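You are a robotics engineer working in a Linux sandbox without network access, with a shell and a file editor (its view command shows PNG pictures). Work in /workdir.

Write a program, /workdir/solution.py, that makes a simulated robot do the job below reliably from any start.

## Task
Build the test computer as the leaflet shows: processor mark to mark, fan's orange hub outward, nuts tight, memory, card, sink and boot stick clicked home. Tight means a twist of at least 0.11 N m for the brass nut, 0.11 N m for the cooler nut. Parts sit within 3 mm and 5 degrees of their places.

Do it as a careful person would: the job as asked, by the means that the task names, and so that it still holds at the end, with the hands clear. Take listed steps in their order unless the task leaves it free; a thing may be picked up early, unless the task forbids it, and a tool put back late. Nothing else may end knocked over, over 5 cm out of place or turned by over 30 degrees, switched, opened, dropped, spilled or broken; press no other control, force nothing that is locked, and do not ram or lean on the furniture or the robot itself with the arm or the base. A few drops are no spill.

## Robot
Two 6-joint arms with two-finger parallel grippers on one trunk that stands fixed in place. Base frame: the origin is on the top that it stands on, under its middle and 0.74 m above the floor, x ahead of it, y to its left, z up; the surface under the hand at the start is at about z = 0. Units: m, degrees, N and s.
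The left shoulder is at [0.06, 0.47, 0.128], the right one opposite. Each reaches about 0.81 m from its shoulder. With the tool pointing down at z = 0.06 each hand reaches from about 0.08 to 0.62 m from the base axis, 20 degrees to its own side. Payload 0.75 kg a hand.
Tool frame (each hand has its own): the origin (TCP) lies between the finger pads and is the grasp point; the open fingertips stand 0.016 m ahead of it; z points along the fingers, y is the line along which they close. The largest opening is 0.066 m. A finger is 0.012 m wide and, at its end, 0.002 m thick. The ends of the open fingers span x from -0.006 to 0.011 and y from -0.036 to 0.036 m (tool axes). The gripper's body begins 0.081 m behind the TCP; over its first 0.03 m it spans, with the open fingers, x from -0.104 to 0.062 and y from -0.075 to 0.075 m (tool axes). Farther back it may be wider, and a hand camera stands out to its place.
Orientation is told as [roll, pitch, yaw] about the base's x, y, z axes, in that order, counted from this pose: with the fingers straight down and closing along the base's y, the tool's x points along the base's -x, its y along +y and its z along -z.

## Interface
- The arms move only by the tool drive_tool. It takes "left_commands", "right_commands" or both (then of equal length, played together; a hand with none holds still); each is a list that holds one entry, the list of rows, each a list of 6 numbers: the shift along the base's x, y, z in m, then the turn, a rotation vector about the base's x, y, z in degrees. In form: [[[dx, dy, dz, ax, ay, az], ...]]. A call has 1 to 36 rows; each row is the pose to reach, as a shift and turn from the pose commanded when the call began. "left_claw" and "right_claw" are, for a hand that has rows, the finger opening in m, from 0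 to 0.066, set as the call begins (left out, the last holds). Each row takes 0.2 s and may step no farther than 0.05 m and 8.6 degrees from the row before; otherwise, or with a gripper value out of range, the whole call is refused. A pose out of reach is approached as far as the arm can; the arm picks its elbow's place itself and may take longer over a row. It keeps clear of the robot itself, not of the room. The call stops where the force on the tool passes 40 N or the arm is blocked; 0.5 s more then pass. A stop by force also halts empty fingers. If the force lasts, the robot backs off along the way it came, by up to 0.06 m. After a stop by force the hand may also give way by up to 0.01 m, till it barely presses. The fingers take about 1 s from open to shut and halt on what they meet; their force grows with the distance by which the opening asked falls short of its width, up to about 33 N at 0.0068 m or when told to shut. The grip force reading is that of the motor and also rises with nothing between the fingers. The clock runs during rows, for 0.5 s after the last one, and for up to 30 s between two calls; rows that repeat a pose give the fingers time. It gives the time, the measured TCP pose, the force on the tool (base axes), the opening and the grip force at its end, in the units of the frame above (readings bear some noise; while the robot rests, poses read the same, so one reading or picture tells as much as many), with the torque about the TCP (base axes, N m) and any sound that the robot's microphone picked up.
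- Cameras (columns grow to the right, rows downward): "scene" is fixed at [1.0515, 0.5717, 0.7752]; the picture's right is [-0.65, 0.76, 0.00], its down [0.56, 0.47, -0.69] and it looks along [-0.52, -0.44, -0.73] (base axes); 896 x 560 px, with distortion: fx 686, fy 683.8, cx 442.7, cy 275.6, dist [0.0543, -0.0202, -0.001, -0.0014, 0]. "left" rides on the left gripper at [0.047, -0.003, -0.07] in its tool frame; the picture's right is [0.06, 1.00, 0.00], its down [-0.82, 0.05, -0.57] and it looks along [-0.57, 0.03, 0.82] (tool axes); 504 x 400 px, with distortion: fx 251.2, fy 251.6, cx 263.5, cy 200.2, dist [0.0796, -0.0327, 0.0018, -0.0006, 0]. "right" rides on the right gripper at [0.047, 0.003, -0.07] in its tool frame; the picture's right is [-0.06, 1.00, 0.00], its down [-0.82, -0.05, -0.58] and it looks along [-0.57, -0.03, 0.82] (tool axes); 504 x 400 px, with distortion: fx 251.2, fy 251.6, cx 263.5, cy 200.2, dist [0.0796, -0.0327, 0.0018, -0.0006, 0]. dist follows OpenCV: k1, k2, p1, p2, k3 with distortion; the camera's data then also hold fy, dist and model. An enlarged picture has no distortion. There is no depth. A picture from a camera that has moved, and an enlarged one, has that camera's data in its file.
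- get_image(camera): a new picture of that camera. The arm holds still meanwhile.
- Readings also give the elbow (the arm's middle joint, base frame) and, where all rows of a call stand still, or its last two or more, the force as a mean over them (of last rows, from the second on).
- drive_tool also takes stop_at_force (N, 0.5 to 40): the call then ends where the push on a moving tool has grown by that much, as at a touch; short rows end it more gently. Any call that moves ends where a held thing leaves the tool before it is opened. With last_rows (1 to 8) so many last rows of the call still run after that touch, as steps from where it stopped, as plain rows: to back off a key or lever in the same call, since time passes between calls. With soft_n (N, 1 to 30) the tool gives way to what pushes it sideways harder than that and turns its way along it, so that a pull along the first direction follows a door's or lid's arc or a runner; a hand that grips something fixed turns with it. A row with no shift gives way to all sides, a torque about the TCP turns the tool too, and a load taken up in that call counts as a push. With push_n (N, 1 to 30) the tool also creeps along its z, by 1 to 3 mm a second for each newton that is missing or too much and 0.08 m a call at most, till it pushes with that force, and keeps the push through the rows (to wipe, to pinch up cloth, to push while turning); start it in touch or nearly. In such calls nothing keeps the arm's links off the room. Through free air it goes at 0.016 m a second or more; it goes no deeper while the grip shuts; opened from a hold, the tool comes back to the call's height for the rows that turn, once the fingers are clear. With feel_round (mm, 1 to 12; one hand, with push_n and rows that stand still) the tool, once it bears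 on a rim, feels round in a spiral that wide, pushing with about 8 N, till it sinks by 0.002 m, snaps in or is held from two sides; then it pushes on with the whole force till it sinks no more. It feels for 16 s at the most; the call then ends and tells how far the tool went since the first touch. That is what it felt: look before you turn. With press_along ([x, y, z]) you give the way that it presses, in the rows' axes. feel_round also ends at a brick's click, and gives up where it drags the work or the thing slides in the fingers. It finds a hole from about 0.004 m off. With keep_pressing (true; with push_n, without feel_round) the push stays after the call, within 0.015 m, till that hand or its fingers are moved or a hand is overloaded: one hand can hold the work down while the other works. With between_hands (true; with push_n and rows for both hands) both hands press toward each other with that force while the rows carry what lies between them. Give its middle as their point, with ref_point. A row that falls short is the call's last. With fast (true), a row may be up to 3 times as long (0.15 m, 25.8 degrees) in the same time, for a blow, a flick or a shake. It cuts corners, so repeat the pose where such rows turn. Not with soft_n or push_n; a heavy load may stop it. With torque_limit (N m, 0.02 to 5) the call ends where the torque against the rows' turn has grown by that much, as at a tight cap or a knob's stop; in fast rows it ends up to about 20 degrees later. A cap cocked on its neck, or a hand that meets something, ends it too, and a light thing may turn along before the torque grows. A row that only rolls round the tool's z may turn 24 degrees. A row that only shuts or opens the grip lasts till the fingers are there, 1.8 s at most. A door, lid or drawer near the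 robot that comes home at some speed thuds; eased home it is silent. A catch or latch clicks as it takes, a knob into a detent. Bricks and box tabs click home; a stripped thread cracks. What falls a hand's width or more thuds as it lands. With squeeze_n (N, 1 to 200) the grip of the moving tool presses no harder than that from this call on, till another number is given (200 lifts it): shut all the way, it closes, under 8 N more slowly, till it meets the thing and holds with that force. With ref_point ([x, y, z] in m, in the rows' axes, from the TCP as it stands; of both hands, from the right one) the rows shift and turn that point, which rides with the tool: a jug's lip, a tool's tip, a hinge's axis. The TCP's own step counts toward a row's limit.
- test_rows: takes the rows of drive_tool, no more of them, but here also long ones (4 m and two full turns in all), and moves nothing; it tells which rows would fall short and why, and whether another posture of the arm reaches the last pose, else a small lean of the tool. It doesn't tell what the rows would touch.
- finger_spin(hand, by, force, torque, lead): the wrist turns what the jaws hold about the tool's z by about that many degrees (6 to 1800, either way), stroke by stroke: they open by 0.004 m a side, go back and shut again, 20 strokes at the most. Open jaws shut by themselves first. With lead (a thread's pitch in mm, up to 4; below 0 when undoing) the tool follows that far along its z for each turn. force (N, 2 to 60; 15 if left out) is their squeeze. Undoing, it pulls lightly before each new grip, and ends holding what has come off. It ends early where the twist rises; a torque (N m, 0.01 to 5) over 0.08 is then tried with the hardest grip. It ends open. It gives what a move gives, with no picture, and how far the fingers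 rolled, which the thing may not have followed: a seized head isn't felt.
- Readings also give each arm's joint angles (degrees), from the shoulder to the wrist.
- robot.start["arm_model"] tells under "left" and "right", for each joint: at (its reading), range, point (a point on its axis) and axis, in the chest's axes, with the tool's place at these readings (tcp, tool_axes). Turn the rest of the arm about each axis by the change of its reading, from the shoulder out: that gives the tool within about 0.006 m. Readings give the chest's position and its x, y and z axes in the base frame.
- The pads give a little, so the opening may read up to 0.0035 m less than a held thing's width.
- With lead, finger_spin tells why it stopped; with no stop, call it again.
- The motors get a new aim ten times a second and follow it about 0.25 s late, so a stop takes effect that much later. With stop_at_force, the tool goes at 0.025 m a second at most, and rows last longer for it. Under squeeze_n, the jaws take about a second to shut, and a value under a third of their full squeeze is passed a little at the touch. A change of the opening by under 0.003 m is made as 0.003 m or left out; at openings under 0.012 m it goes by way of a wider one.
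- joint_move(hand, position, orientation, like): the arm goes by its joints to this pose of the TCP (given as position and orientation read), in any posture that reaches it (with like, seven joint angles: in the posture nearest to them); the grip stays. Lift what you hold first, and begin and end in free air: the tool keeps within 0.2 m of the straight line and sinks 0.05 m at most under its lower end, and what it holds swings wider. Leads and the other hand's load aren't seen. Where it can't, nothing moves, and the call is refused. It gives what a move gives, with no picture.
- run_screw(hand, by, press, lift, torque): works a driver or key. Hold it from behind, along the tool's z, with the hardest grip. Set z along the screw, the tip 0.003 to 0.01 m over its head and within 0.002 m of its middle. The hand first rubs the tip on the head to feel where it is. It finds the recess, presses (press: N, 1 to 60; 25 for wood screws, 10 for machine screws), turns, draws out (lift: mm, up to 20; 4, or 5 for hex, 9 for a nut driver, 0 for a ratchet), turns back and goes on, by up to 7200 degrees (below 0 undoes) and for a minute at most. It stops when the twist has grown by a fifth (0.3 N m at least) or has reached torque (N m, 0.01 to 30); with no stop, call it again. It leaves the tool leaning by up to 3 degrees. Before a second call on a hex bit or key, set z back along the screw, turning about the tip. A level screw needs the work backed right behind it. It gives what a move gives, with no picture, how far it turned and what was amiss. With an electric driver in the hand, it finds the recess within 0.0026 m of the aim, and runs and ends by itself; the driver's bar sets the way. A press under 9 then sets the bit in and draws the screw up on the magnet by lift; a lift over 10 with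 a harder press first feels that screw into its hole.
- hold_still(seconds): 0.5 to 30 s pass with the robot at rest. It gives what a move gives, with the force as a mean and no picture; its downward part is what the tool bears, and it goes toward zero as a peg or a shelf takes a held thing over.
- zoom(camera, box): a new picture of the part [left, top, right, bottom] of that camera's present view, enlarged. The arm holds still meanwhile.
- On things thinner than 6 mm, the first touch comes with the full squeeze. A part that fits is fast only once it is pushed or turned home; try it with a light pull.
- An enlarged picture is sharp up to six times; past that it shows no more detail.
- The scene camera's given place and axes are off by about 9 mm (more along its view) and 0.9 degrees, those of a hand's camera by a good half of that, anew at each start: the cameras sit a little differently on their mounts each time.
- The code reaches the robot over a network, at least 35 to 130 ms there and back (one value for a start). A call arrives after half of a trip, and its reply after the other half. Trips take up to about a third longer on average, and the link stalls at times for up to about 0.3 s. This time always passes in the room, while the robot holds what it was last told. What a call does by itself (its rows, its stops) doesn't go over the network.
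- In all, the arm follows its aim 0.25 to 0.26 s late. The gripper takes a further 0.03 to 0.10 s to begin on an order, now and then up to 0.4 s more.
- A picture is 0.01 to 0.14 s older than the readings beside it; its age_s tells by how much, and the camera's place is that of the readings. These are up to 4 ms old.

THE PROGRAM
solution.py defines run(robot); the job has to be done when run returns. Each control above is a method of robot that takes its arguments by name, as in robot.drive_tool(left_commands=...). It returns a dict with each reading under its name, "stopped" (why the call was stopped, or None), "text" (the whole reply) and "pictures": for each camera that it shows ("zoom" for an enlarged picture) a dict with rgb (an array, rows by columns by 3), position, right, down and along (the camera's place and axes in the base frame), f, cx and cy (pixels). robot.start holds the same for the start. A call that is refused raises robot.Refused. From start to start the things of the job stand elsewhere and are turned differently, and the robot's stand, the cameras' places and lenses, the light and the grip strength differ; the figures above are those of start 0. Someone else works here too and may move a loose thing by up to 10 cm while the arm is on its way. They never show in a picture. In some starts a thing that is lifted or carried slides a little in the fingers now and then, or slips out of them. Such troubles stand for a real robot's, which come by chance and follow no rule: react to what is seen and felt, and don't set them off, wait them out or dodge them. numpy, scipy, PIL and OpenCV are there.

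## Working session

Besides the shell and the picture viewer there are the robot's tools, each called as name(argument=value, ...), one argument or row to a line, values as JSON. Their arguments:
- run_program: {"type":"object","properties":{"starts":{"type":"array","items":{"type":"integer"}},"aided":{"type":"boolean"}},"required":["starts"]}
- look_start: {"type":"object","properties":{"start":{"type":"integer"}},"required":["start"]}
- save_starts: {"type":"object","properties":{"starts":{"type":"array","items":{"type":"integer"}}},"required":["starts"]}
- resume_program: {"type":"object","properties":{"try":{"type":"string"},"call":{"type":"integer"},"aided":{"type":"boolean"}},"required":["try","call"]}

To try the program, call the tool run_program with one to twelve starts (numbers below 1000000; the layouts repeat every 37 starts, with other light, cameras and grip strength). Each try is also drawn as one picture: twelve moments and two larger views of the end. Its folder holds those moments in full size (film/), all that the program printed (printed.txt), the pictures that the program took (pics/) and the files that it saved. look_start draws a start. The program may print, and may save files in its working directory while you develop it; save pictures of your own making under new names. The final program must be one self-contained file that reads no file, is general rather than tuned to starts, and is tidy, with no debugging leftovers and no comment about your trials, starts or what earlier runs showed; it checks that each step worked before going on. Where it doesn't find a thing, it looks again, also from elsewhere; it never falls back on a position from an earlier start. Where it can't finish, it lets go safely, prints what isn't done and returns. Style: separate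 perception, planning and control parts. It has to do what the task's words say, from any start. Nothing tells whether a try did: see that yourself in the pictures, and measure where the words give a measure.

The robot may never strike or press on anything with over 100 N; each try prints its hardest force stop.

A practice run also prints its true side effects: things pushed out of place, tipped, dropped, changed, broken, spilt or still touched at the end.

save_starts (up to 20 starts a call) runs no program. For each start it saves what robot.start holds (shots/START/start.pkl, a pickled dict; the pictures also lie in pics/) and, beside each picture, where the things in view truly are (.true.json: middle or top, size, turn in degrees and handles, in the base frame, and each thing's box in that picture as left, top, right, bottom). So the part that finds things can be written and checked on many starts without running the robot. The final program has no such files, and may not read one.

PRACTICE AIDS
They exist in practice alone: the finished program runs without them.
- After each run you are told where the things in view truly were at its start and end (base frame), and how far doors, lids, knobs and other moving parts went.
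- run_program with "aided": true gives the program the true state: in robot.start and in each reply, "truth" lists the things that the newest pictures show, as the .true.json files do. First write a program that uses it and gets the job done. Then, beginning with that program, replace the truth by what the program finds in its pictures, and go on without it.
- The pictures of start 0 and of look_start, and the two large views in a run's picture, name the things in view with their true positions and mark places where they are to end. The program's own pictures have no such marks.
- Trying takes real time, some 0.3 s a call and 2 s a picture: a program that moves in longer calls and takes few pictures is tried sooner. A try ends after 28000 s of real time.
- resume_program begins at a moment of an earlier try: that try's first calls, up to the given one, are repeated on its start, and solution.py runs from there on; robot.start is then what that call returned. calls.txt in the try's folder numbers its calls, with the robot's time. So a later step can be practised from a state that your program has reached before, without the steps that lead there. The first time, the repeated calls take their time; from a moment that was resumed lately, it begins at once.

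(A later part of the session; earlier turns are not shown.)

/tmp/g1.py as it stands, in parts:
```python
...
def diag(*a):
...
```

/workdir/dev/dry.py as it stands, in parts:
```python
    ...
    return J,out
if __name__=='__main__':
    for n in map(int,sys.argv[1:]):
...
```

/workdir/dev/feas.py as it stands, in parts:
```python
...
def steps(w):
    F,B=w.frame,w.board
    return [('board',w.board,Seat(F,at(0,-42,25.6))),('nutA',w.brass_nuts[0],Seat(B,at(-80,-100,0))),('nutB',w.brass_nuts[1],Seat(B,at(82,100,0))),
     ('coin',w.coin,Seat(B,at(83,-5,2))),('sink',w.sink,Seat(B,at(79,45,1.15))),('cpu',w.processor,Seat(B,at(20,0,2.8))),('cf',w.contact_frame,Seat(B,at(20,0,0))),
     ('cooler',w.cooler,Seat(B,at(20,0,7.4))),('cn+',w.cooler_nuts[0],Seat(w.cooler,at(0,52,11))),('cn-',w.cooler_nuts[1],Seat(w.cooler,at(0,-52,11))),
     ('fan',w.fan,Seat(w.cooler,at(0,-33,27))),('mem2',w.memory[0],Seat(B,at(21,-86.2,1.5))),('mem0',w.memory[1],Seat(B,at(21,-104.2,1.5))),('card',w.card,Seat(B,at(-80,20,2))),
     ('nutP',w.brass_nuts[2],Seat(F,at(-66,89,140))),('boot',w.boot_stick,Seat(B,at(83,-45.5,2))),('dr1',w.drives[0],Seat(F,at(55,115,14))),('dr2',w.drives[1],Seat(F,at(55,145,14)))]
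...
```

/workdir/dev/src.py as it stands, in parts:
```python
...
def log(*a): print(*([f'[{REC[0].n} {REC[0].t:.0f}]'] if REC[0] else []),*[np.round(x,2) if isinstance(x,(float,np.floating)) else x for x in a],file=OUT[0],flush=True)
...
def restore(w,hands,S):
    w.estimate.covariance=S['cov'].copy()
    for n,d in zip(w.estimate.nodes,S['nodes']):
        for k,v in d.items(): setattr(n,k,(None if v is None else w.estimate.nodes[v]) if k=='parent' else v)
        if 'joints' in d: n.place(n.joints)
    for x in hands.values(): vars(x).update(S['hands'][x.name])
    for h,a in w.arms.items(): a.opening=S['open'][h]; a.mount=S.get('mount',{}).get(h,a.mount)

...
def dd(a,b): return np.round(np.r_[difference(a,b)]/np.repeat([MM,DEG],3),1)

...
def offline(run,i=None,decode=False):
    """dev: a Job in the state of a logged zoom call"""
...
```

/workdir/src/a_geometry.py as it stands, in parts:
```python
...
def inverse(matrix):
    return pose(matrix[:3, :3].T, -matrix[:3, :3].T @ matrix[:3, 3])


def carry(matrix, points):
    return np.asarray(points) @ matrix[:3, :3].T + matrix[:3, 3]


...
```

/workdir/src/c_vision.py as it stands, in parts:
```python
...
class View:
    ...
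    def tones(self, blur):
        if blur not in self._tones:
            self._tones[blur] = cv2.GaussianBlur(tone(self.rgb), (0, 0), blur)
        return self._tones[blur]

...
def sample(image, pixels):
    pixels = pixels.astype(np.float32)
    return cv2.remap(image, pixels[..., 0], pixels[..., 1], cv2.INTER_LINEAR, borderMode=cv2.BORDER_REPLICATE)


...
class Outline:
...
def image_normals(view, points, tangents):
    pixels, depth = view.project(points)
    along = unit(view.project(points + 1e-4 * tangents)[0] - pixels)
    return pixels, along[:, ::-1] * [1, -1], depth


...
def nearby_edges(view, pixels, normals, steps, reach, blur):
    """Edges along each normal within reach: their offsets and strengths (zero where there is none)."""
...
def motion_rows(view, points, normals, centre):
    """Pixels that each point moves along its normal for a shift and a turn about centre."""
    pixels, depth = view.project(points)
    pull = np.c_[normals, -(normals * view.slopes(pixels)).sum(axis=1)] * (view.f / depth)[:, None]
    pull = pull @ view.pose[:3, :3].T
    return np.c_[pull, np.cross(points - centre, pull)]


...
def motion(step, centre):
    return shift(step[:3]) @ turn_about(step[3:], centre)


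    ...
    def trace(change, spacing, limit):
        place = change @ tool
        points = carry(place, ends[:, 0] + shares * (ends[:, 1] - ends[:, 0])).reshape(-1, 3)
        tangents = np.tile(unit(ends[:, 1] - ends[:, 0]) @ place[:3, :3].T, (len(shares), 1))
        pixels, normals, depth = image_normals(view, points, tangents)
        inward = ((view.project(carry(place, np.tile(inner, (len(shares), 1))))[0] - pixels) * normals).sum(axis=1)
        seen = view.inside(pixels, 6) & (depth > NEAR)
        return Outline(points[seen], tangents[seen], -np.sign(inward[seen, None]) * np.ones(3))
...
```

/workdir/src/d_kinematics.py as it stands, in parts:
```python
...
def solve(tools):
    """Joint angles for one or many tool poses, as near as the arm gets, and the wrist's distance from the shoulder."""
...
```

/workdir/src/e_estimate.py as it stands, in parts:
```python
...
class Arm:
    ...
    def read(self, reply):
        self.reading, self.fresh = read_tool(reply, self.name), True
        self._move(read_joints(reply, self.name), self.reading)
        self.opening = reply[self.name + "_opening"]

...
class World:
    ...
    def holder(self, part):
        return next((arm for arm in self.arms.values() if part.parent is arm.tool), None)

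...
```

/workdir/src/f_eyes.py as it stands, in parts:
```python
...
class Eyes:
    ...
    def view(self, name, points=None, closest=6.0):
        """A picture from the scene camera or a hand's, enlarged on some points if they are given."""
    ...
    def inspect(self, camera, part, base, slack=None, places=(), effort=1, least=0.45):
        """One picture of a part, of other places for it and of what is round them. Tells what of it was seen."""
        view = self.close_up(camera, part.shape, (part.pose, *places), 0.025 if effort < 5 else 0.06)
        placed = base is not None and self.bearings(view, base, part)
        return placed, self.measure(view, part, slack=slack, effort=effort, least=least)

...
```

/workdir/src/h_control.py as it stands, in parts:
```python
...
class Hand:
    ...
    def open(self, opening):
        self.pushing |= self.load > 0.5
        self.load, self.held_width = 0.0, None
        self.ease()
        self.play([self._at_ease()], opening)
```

```bash
cd /workdir; sed -n 1,62p src/c_vision.py; sed -n 135,165p src/e_estimate.py
```

```text
# ======================================================================================
# Perception: pictures, drawings of the models, and fitting one to the other
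# ======================================================================================

NEAR = 0.012


class View:
    """A picture without distortion and the camera that took it."""

    def __init__(self, picture, camera):
        self.f, self.centre = picture["f"], np.array([picture["cx"], picture["cy"]], float)
        self.rgb = np.asarray(picture["rgb"])
        if "dist" in picture:
            lens = np.array([[self.f, 0, self.centre[0]], [0, picture["fy"], self.centre[1]], [0, 0, 1]])
            self.f *= 1.04
            plain = np.array([[self.f, 0, self.centre[0]], [0, self.f, self.centre[1]], [0, 0, 1]])
            maps = cv2.initUndistortRectifyMap(lens, np.array(picture["dist"], float), None, plain,
                                               self.rgb.shape[1::-1], cv2.CV_32FC1)
            self.rgb = cv2.remap(self.rgb, *maps, cv2.INTER_CUBIC, borderMode=cv2.BORDER_REPLICATE)
        self.size = np.array(self.rgb.shape[1::-1])
        self.camera, self.pose = camera, camera.pose
        self._tones, self._gradients = {}, {}

    def project(self, points):
        local = carry(inverse(self.pose), points)
        depth = local[..., 2]
        return local[..., :2] / np.maximum(depth, 1e-4)[..., None] * self.f + self.centre, depth

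    def slopes(self, pixels):
        return (pixels - self.centre) / self.f

    def rays(self, pixels):
        slopes = self.slopes(np.asarray(pixels, float))
        return np.concatenate([slopes, np.ones_like(slopes[..., :1])], axis=-1) @ self.pose[:3, :3].T

    def on_level(self, pixels, height):
        rays = self.rays(pixels)
        return self.pose[:3, 3] + rays * (height - self.pose[2, 3]) / rays[..., 2:]

    def inside(self, pixels, margin=0):
        return ((pixels >= margin) & (pixels <= self.size - 1 - margin)).all(axis=-1)

    def tones(self, blur):
        if blur not in self._tones:
            self._tones[blur] = cv2.GaussianBlur(tone(self.rgb), (0, 0), blur)
        return self._tones[blur]

    def gradients(self, blur):
        """The steps in tone across and down the picture, on the scale of the blur."""
        if blur not in self._gradients:
            self._gradients[blur] = [cv2.Sobel(self.tones(blur), cv2.CV_32F, *order, scale=2.5 * blur / 8)
                                     for order in ((1, 0), (0, 1))]
        return self._gradients[blur]


def camera_pose(picture):
    left, _, right = np.linalg.svd(np.array([picture["right"], picture["down"], picture["along"]], float).T)
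    return pose(left @ right, picture["position"])


def tone(rgb):

    @property
    def joints(self):
        return self.linkage.joints

    def read(self, reply):
        self.reading, self.fresh = read_tool(reply, self.name), True
        self._move(read_joints(reply, self.name), self.reading)
        self.opening = reply[self.name + "_opening"]

    def read_camera(self, picture):
        """The arm may creep on after a call, which the place of its camera shows. Tells by how much it has.
        That place is told with a steady skew in the base's axes, which is learnt from the first picture after each reading."""
        before, tool = self.tool.pose[:3, 3], camera_pose(picture) @ inverse(self.mount)
        rows = np.eye(6) - np.kron(np.eye(2), tool[:3, :3] @ self.first_reading[:3, :3].T)
        if self.fresh:
            miss, cross = np.r_[difference(self.reading, tool)] - rows @ self.skew, self.skew_doubt @ rows.T
            outlying = max(miss @ np.linalg.solve(rows @ cross + self.CREEP, miss) / 4, 1)
            gain = cross @ np.linalg.inv(rows @ cross + outlying * self.CREEP)
            self.skew, self.skew_doubt, self.fresh = self.skew + gain @ miss, self.skew_doubt - gain @ cross.T, False
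        self._move(self.joints, motion(-rows @ self.skew, tool[:3, 3]) @ tool)
        return np.linalg.norm(self.tool.pose[:3, 3] - before)

    def _move(self, joints, tool):
        """Take in new readings. What the joint offsets don't explain changes as the arm moves."""
        joints = refined(joints, inverse(self.nominal) @ tool)
        travel = np.linalg.norm(joints - self.joints)
        if travel > 0.1 * DEG:
            share = np.exp(-travel / (40 * DEG))
            self.estimate.fade(self.tool, share)
            self.estimate.loosen(self.tool, (1 - share ** 2) * self.WOBBLE + spread(0.1, 0.03))
```

```bash
cd /workdir; cat > dev/spill.py <<'EOF'
import src
from src import *
SP=[0.5]; LAST=[0]
def polish2(view, trace, centre, prior, step, reaches=(4, 3, 3, 2, 2)):
    firmness, state = np.linalg.inv(np.pad(prior, (0, 1)) + np.diag([0] * 6 + [SP[0] ** 2])), np.r_[step, 0]
    for stage, reach in enumerate(reaches):
        step = state[:6]
        if stage in (0, 2):
            drawn = motion(step, centre)
            edges = trace(drawn, 3, 450)
            if len(edges.points) < 6:
                return Fit(np.zeros(6), centre, np.zeros((6, 6)), 0.0, 0, 0.0)
        change = motion(step, centre) @ inverse(drawn)
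        points = carry(change, edges.points)
        pixels, normals, depth = image_normals(view, points, edges.tangents @ change[:3, :3].T)
        sides = sample(view.tones(0.8), pixels[:, None] + np.array([[-3], [3]]) * normals[:, None]).mean(axis=2)
        darkward = np.tanh(sides[:, 0] - sides[:, 1])
        offsets, strength = nearby_edges(view, pixels + state[6] * darkward[:, None] * normals, normals, edges.steps, int(reach) + 1, 0.8)
        strength = strength / (strength + 0.12) * (strength > 0.025)
        pick = np.arange(len(points)), (strength * np.exp(-2 * (offsets / reach) ** 2)).argmax(axis=1)
        miss = offsets[pick]
        weight = strength[pick] / (1 + (miss / (0.25 * reach)) ** 2) ** 2 / (0.4 * reach) ** 2
        rows = np.c_[motion_rows(view, points, normals, centre + step[:3]), darkward]
        information = rows.T @ (rows * weight[:, None])
        state = state + np.linalg.solve(information + firmness, rows.T @ (weight * miss) - firmness @ state)
    tolerance = np.clip(0.18 * MM * view.f / depth, 0.8, 1.2)
    support = (np.minimum(strength[pick] / 0.4, 1) * np.exp(-0.5 * (miss / tolerance) ** 2)).mean()
    information = information[:6, :6] - np.outer(information[:6, 6], information[6, :6]) / (information + firmness)[6, 6]
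    F=Fit(state[:6], centre, information, support, len(points), np.sqrt(state[:6] @ firmness[:6, :6] @ state[:6])); F.spill=state[6]
    return F
class Replay:
    def __init__(s,L,i): s.L,s.i=L,i
    def zoom(s,**k):
        n,kk,r=s.L[s.i]
        while s.L[s.i+1][0]=='zoom' and s.L[s.i+1][1]==kk and kk['camera']!='scene' and s.L[s.i+1][2]['snap'] is not None and False: s.i+=1
        assert n=='zoom',(n,s.i); s.i+=1; p=dict(r['pictures']['zoom']); p['rgb']=cv2.imdecode(p['rgb'],1)
        return {'pictures':{'zoom':p}}
if __name__=='__main__':
    import re
    old=src.polish
    for run in sys.argv[1:]:
        L,J,w=offline(run); txt=open(f'/workdir/runs/{run}/log.txt').read()
        seg=txt[txt.index('===== 11'):txt.index('===== 12')]
        for m in list(re.finditer(r'\[(\d+) \d+\] sight',seg))[:7]:
            i=int(m.group(1))-1
            if L[i][0]!='zoom' or L[i][1]['camera']!='right' or L[i+1][1]['camera']!='scene': continue
            line=f'{run} {i}'
            for name,pol in(('old',old),('new',polish2)):
                src.polish=pol; restore(w,J.skills.hands,L[i][2]['snap']); part=next(p for p in w.memory if w.holder(p)); seat=J.steps[11].seat
                for a in w.arms.values(): a.read_camera=lambda p:0
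                J.eyes.robot=Replay(L,i); got=[]
                src.note=lambda kind,*a: got.append(a[3]) if kind=='measure' else None
                for cam in('right','scene'): J.eyes.inspect(cam,part,seat.base)
                line+=f'\n   {name} '+' | '.join(f'{F.support:.2f} {getattr(F,"spill",0):+.2f} z{F.step[2]/MM:+.1f} p{F.step[4]/DEG:+.1f}' for F in got)+f' => {dd(seat.pose,part.pose)}'
            print(line)
EOF
./py dev/spill.py 020_start29 020_start23 020_start21 020_start25
```

```text
020_start29 946
   old 0.49 +0.00 z-0.3 p+0.0 | 0.48 +0.00 z+0.5 p-0.8 | 0.66 +0.00 z-0.0 p+0.0 | 0.79 +0.00 z+0.4 p-0.2 => [ 0.3  3.9 21.6  0.5 -1.   0.7]
   new 0.50 +0.28 z-0.4 p-0.0 | 0.61 +1.01 z+0.3 p-0.1 | 0.66 +0.12 z-0.0 p+0.0 | 0.80 -0.09 z+0.6 p-0.5 => [-0.1  3.8 21.2  0.6 -0.6  0.8]
020_start29 951
   old 0.45 +0.00 z+0.1 p-0.1 | 0.70 +0.00 z+1.4 p-1.1 | 0.67 +0.00 z-0.0 p+0.0 | 0.54 +0.00 z-0.1 p+0.2 => [ 1.4 -1.7  9.7  0.1 -1.3 -0.5]
   new 0.46 +0.26 z+0.0 p-0.1 | 0.77 +0.75 z+0.8 p-0.6 | 0.66 +0.05 z-0.0 p+0.0 | 0.77 +0.09 z+0.0 p-0.2 => [ 1.  -1.4  9.   0.4 -1.1 -0.3]
020_start29 957
   old 0.40 +0.00 z-0.1 p-0.0 | 0.57 +0.00 z+2.3 p-2.8 | 0.64 +0.00 z-0.0 p+0.0 | 0.72 +0.00 z-2.4 p+3.0 => [-0.1 -0.2  6.   0.4 -2.4 -0.2]
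   new 0.38 -0.32 z-0.3 p+0.0 | 0.66 +0.97 z+0.5 p-0.4 | 0.64 +0.06 z-0.0 p+0.0 | 0.73 +0.07 z-1.0 p+1.2 => [-1.4 -0.4  4.   0.3 -1.7 -0.3]
020_start29 963
   old 0.40 +0.00 z-0.2 p-0.0 | 0.57 +0.00 z+2.2 p-2.1 | 0.65 +0.00 z-0.0 p+0.0 | 0.66 +0.00 z-1.3 p+1.8 => [ 0.9  0.6  6.2  0.2 -0.4 -0.1]
   new 0.42 +0.22 z-0.2 p-0.0 | 0.59 +0.64 z+0.4 p-0.2 | 0.65 +0.02 z-0.0 p+0.0 | 0.67 +0.05 z-0.5 p+0.7 => [-0.6  0.5  4.   0.2  0.5 -0.1]
020_start29 966
   old 0.38 +0.00 z-0.4 p-0.0 | 0.66 +0.00 z+2.5 p-0.7 | 0.63 +0.00 z-0.0 p+0.0 | 0.69 +0.00 z-0.5 p+1.1 => [ 1.2  0.4 10.2  0.   0.   0.3]
   new 0.39 -0.35 z-0.4 p+0.0 | 0.66 +0.11 z+1.9 p-1.0 | 0.63 +0.02 z-0.0 p+0.0 | 0.70 +0.02 z-0.3 p+1.3 => [ 1.2  0.4 10.1  0.  -0.   0.3]
020_start29 985
   old 0.44 +0.00 z-0.2 p-0.0 | 0.66 +0.00 z-2.3 p+3.1 | 0.64 +0.00 z-0.1 p-0.0 | 0.79 +0.00 z+0.7 p-0.6 => [-0.4 -0.8  8.6 -0.1 -0.8  0.1]
   new 0.44 +0.12 z-0.2 p-0.0 | 0.70 -0.64 z-1.5 p+2.4 | 0.65 +0.05 z-0.1 p-0.0 | 0.78 +0.02 z+0.4 p-0.1 => [ 0.1 -0.7  9.6 -0.1 -1.   0.1]
020_start29 996
   old 0.42 +0.00 z-0.1 p+0.0 | 0.65 +0.00 z+0.9 p-0.5 | 0.64 +0.00 z-0.1 p+0.0 | 0.77 +0.00 z-0.7 p+0.6 => [ 2.5  0.4  6.5 -0.  -3.4  0.1]
   new 0.40 +0.12 z-0.2 p+0.0 | 0.65 +0.29 z-0.1 p+0.0 | 0.65 +0.06 z-0.1 p+0.0 | 0.77 +0.06 z-0.4 p+0.3 => [ 2.   0.3  5.5  0.1 -3.3  0.1]
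020_start23 956
   old 0.39 +0.00 z-0.0 p-0.0 | 0.55 +0.00 z+0.6 p-1.1 | 0.61 +0.00 z+0.0 p-0.0 | 0.87 +0.00 z+0.1 p-0.0 => [ 0.9 -0.2 20.   1.1 -0.9 -0.1]
   new 0.39 +0.13 z-0.0 p-0.0 | 0.61 +0.75 z-0.1 p+0.4 | 0.61 -0.18 z+0.0 p-0.0 | 0.87 -0.03 z+1.0 p-1.1 => [ 0.3 -0.4 19.2  1.1 -0.6 -0.2]
020_start23 959
   old 0.42 +0.00 z-0.1 p+0.0 | 0.67 +0.00 z+0.4 p-0.2 | 0.61 +0.00 z+0.0 p-0.0 | 0.65 +0.00 z-0.2 p+0.2 => [-0.  -0.8  7.7  0.  -0.  -0.1]
   new 0.43 +0.28 z-0.1 p+0.0 | 0.69 +0.36 z-0.1 p+0.4 | 0.60 -0.12 z+0.1 p-0.0 | 0.64 +0.06 z+0.1 p-0.2 => [-0.4 -1.   7.1  0.   0.1 -0.1]
020_start23 965
   old 0.35 +0.00 z-0.6 p+0.0 | 0.54 +0.00 z+0.9 p-1.0 | 0.63 +0.00 z+0.0 p-0.0 | 0.77 +0.00 z-0.7 p+1.0 => [ 1.1  0.7  4.   0.5 -2.9  0.1]
   new 0.35 -0.15 z-0.6 p+0.0 | 0.56 +0.49 z-0.1 p+0.8 | 0.64 -0.17 z+0.0 p-0.0 | 0.78 +0.11 z+0.4 p-0.5 => [ 0.6  0.5  3.   0.5 -2.6  0.1]
020_start23 972
   old 0.35 +0.00 z-0.2 p+0.0 | 0.56 +0.00 z+0.5 p-0.0 | 0.63 +0.00 z+0.0 p-0.0 | 0.79 +0.00 z+0.1 p+0.1 => [ 1.2  0.8  2.9  1.  -0.3  0.1]
   new 0.36 -0.40 z-0.2 p+0.0 | 0.53 +0.36 z-0.3 p+1.0 | 0.64 -0.08 z+0.0 p-0.0 | 0.79 +0.14 z+0.8 p-0.8 => [ 0.8  0.7  2.2  1.  -0.2  0.1]
020_start23 975
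   old 0.35 +0.00 z-0.8 p+0.1 | 0.60 +0.00 z+1.6 p+0.3 | 0.62 +0.00 z+0.0 p-0.0 | 0.69 +0.00 z-0.4 p-0.1 => [ 0.6 -0.8 10.1 -1.7  0.1  0.1]
   new 0.34 -0.16 z-0.8 p+0.0 | 0.60 +0.38 z+0.0 p+1.7 | 0.62 -0.19 z+0.1 p-0.0 | 0.70 +0.00 z+0.7 p-1.2 => [ 0.1  0.1  8.7 -0.   0.3  0. ]
020_start23 986
   old 0.34 +0.00 z-0.5 p+0.0 | 0.52 +0.00 z+0.2 p-0.5 | 0.64 +0.00 z+0.0 p-0.0 | 0.77 +0.00 z-1.0 p+1.0 => [ 2.2  1.2  5.6  1.1 -3.   0.1]
   new 0.33 -0.24 z-0.5 p+0.0 | 0.52 +0.19 z+0.3 p-1.0 | 0.64 -0.22 z+0.0 p-0.0 | 0.78 +0.13 z-1.5 p+1.4 => [ 2.2  1.2  5.5  1.1 -3.2  0.2]
020_start23 993
   old 0.37 +0.00 z-0.7 p+0.1 | 0.50 +0.00 z-0.2 p+1.3 | 0.63 +0.00 z+0.0 p-0.0 | 0.77 +0.00 z+0.7 p-0.8 => [ 1.2  1.1  4.  -0.2 -0.3 -0.1]
   new 0.38 -0.16 z-0.7 p+0.1 | 0.51 +0.16 z-0.5 p+1.8 | 0.63 -0.11 z+0.0 p-0.0 | 0.76 +0.14 z+1.0 p-1.2 => [ 1.1  1.   3.7 -0.2 -0.2 -0.1]
020_start21 899
   old 0.53 +0.00 z-0.2 p+0.1 | 0.67 +0.00 z-0.2 p+1.2 | 0.65 +0.00 z-0.0 p+0.0 | 0.38 +0.00 z-0.6 p+0.7 => [-0.3 -0.9 18.   0.2  1.1 -0.3]
   new 0.51 +0.12 z-0.2 p+0.1 | 0.68 +0.12 z-0.3 p+1.3 | 0.64 -0.01 z-0.0 p+0.0 | 0.40 +0.02 z-0.8 p+0.9 => [-0.4 -0.8 17.7  0.1  1.2 -0.2]
020_start21 903
   old 0.54 +0.00 z+0.2 p+0.0 | 0.72 +0.00 z+0.1 p+1.0 | 0.64 +0.00 z-0.0 p+0.0 | 0.48 +0.00 z-0.6 p+0.7 => [0.3 0.5 8.8 1.3 1.8 0. ]
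   new 0.55 +0.23 z+0.2 p+0.0 | 0.73 +0.14 z-0.1 p+1.1 | 0.64 +0.01 z-0.0 p+0.0 | 0.50 -0.12 z-0.6 p+0.7 => [0.2 0.5 8.6 1.3 1.9 0.1]
020_start21 910
   old 0.50 +0.00 z-0.1 p+0.0 | 0.66 +0.00 z+0.3 p+1.1 | 0.65 +0.00 z-0.0 p+0.0 | 0.70 +0.00 z-0.1 p+0.2 => [ 1.4  0.4  2.6 -0.3 -1.6  0.4]
   new 0.50 +0.13 z-0.1 p-0.0 | 0.66 +0.36 z-0.5 p+2.0 | 0.65 +0.01 z-0.0 p+0.0 | 0.76 +0.13 z-0.4 p+0.8 => [ 0.4  0.3  0.9 -0.3 -0.1  0.3]
020_start21 917
   old 0.55 +0.00 z+0.4 p-0.1 | 0.75 +0.00 z-0.2 p+1.7 | 0.66 +0.00 z-0.0 p+0.0 | 0.72 +0.00 z+0.4 p-0.3 => [0.1 0.3 0.4 0.8 0.2 0.3]
   new 0.56 +0.12 z+0.4 p-0.1 | 0.76 +0.24 z-0.9 p+1.8 | 0.66 +0.02 z-0.0 p+0.0 | 0.74 +0.15 z+0.5 p-0.3 => [-0.1  0.3 -0.1  0.8  0.3  0.2]
020_start25 771
   old 0.49 +0.00 z-0.2 p-0.0 | 0.50 +0.00 z+0.5 p-0.1 | 0.62 +0.00 z-0.1 p-0.0 | 0.69 +0.00 z+0.4 p-0.4 => [-0.2 -1.4 18.3 -0.  -0.3 -0. ]
   new 0.51 +0.32 z-0.3 p-0.0 | 0.66 +0.83 z+0.5 p-0.9 | 0.61 +0.28 z-0.0 p-0.0 | 0.77 +0.59 z-0.6 p+0.4 => [-0.2 -1.1 18.3  0.2 -0.4  0.1]
020_start25 775
   old 0.50 +0.00 z-0.2 p+0.0 | 0.55 +0.00 z+0.5 p-0.5 | 0.60 +0.00 z+0.0 p-0.0 | 0.71 +0.00 z-0.6 p+0.4 => [ 0.3 -0.2  8.7 -0.2  0.1  0. ]
   new 0.50 -0.10 z-0.2 p+0.0 | 0.70 +0.77 z+0.3 p-0.5 | 0.60 +0.12 z+0.0 p-0.0 | 0.77 +0.54 z-0.3 p+0.4 => [ 0.3 -0.2  8.8 -0.2  0.1  0.1]
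020_start25 782
   old 0.45 +0.00 z-0.2 p-0.0 | 0.58 +0.00 z+2.9 p-3.9 | 0.58 +0.00 z-0.0 p-0.0 | 0.60 +0.00 z-7.4 p+3.9 => [ 0.5  0.1  3.  -0.2 -2.8  0.2]
   new 0.45 -0.17 z-0.2 p+0.0 | 0.69 +0.76 z+0.9 p-1.7 | 0.61 +0.15 z+0.0 p-0.0 | 0.72 +0.63 z-2.4 p+1.6 => [ 0.1  0.2  2.9 -0.1 -2.8 -0.1]
020_start25 789
   old 0.46 +0.00 z-0.3 p-0.0 | 0.58 +0.00 z+2.0 p-2.3 | 0.62 +0.00 z+0.0 p-0.0 | 0.68 +0.00 z-4.7 p+2.2 => [ 0.1  0.1  1.8  0.9 -1.   0. ]
   new 0.46 -0.05 z-0.3 p-0.0 | 0.63 +0.73 z+0.7 p-1.5 | 0.63 +0.09 z+0.0 p-0.0 | 0.75 +0.64 z-2.4 p+1.3 => [ 0.1  0.1  1.7  0.9 -1.2  0.1]
```

```bash
cd /workdir; wc -l src/*.py; cat dev/spill.py; cat solution.py
```

```text
   232 src/a_geometry.py
   222 src/b_models.py
   174 src/b_parts.py
   557 src/c_vision.py
    79 src/d_kinematics.py
   267 src/e_estimate.py
   215 src/f_eyes.py
   722 src/g_planning.py
   251 src/h_control.py
   539 src/i_skills.py
   246 src/j_job.py
  3504 total
import src
from src import *
SP=[0.5]; LAST=[0]
def polish2(view, trace, centre, prior, step, reaches=(4, 3, 3, 2, 2)):
    firmness, state = np.linalg.inv(np.pad(prior, (0, 1)) + np.diag([0] * 6 + [SP[0] ** 2])), np.r_[step, 0]
    for stage, reach in enumerate(reaches):
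        step = state[:6]
        if stage in (0, 2):
            drawn = motion(step, centre)
            edges = trace(drawn, 3, 450)
            if len(edges.points) < 6:
                return Fit(np.zeros(6), centre, np.zeros((6, 6)), 0.0, 0, 0.0)
        change = motion(step, centre) @ inverse(drawn)
        points = carry(change, edges.points)
        pixels, normals, depth = image_normals(view, points, edges.tangents @ change[:3, :3].T)
        sides = sample(view.tones(0.8), pixels[:, None] + np.array([[-3], [3]]) * normals[:, None]).mean(axis=2)
        darkward = np.tanh(sides[:, 0] - sides[:, 1])
        offsets, strength = nearby_edges(view, pixels + state[6] * darkward[:, None] * normals, normals, edges.steps, int(reach) + 1, 0.8)
        strength = strength / (strength + 0.12) * (strength > 0.025)
        pick = np.arange(len(points)), (strength * np.exp(-2 * (offsets / reach) ** 2)).argmax(axis=1)
        miss = offsets[pick]
        weight = strength[pick] / (1 + (miss / (0.25 * reach)) ** 2) ** 2 / (0.4 * reach) ** 2
        rows = np.c_[motion_rows(view, points, normals, centre + step[:3]), darkward]
        information = rows.T @ (rows * weight[:, None])
        state = state + np.linalg.solve(information + firmness, rows.T @ (weight * miss) - firmness @ state)
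    tolerance = np.clip(0.18 * MM * view.f / depth, 0.8, 1.2)
    support = (np.minimum(strength[pick] / 0.4, 1) * np.exp(-0.5 * (miss / tolerance) ** 2)).mean()
    information = information[:6, :6] - np.outer(information[:6, 6], information[6, :6]) / (information + firmness)[6, 6]
    F=Fit(state[:6], centre, information, support, len(points), np.sqrt(state[:6] @ firmness[:6, :6] @ state[:6])); F.spill=state[6]
    return F
class Replay:
    def __init__(s,L,i): s.L,s.i=L,i
    def zoom(s,**k):
        n,kk,r=s.L[s.i]
        while s.L[s.i+1][0]=='zoom' and s.L[s.i+1][1]==kk and kk['camera']!='scene' and s.L[s.i+1][2]['snap'] is not None and False: s.i+=1
        assert n=='zoom',(n,s.i); s.i+=1; p=dict(r['pictures']['zoom']); p['rgb']=cv2.imdecode(p['rgb'],1)
        return {'pictures':{'zoom':p}}
if __name__=='__main__':
    import re
    old=src.polish
    for run in sys.argv[1:]:
        L,J,w=offline(run); txt=open(f'/workdir/runs/{run}/log.txt').read()
        seg=txt[txt.index('===== 11'):txt.index('===== 12')]
        for m in list(re.finditer(r'\[(\d+) \d+\] sight',seg))[:7]:
            i=int(m.group(1))-1
            if L[i][0]!='zoom' or L[i][1]['camera']!='right' or L[i+1][1]['camera']!='scene': continue
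            line=f'{run} {i}'
            for name,pol in(('old',old),('new',polish2)):
                src.polish=pol; restore(w,J.skills.hands,L[i][2]['snap']); part=next(p for p in w.memory if w.holder(p)); seat=J.steps[11].seat
                for a in w.arms.values(): a.read_camera=lambda p:0
                J.eyes.robot=Replay(L,i); got=[]
                src.note=lambda kind,*a: got.append(a[3]) if kind=='measure' else None
                for cam in('right','scene'): J.eyes.inspect(cam,part,seat.base)
                line+=f'\n   {name} '+' | '.join(f'{F.support:.2f} {getattr(F,"spill",0):+.2f} z{F.step[2]/MM:+.1f} p{F.step[4]/DEG:+.1f}' for F in got)+f' => {dd(seat.pose,part.pose)}'
            print(line)
import sys; sys.path.insert(0,'/workdir/dev')
from src import *
def run(robot):
    robot,n,J=begin(robot); robot.cap=2800
    say=sys.stdout; sys.stdout=OUT[0]
    steps=range(18)
    try: drive_steps(robot,n,J,steps)
    finally: sys.stdout=say
    print('not done',[i for i in steps if J.steps[i] not in J.done])
```

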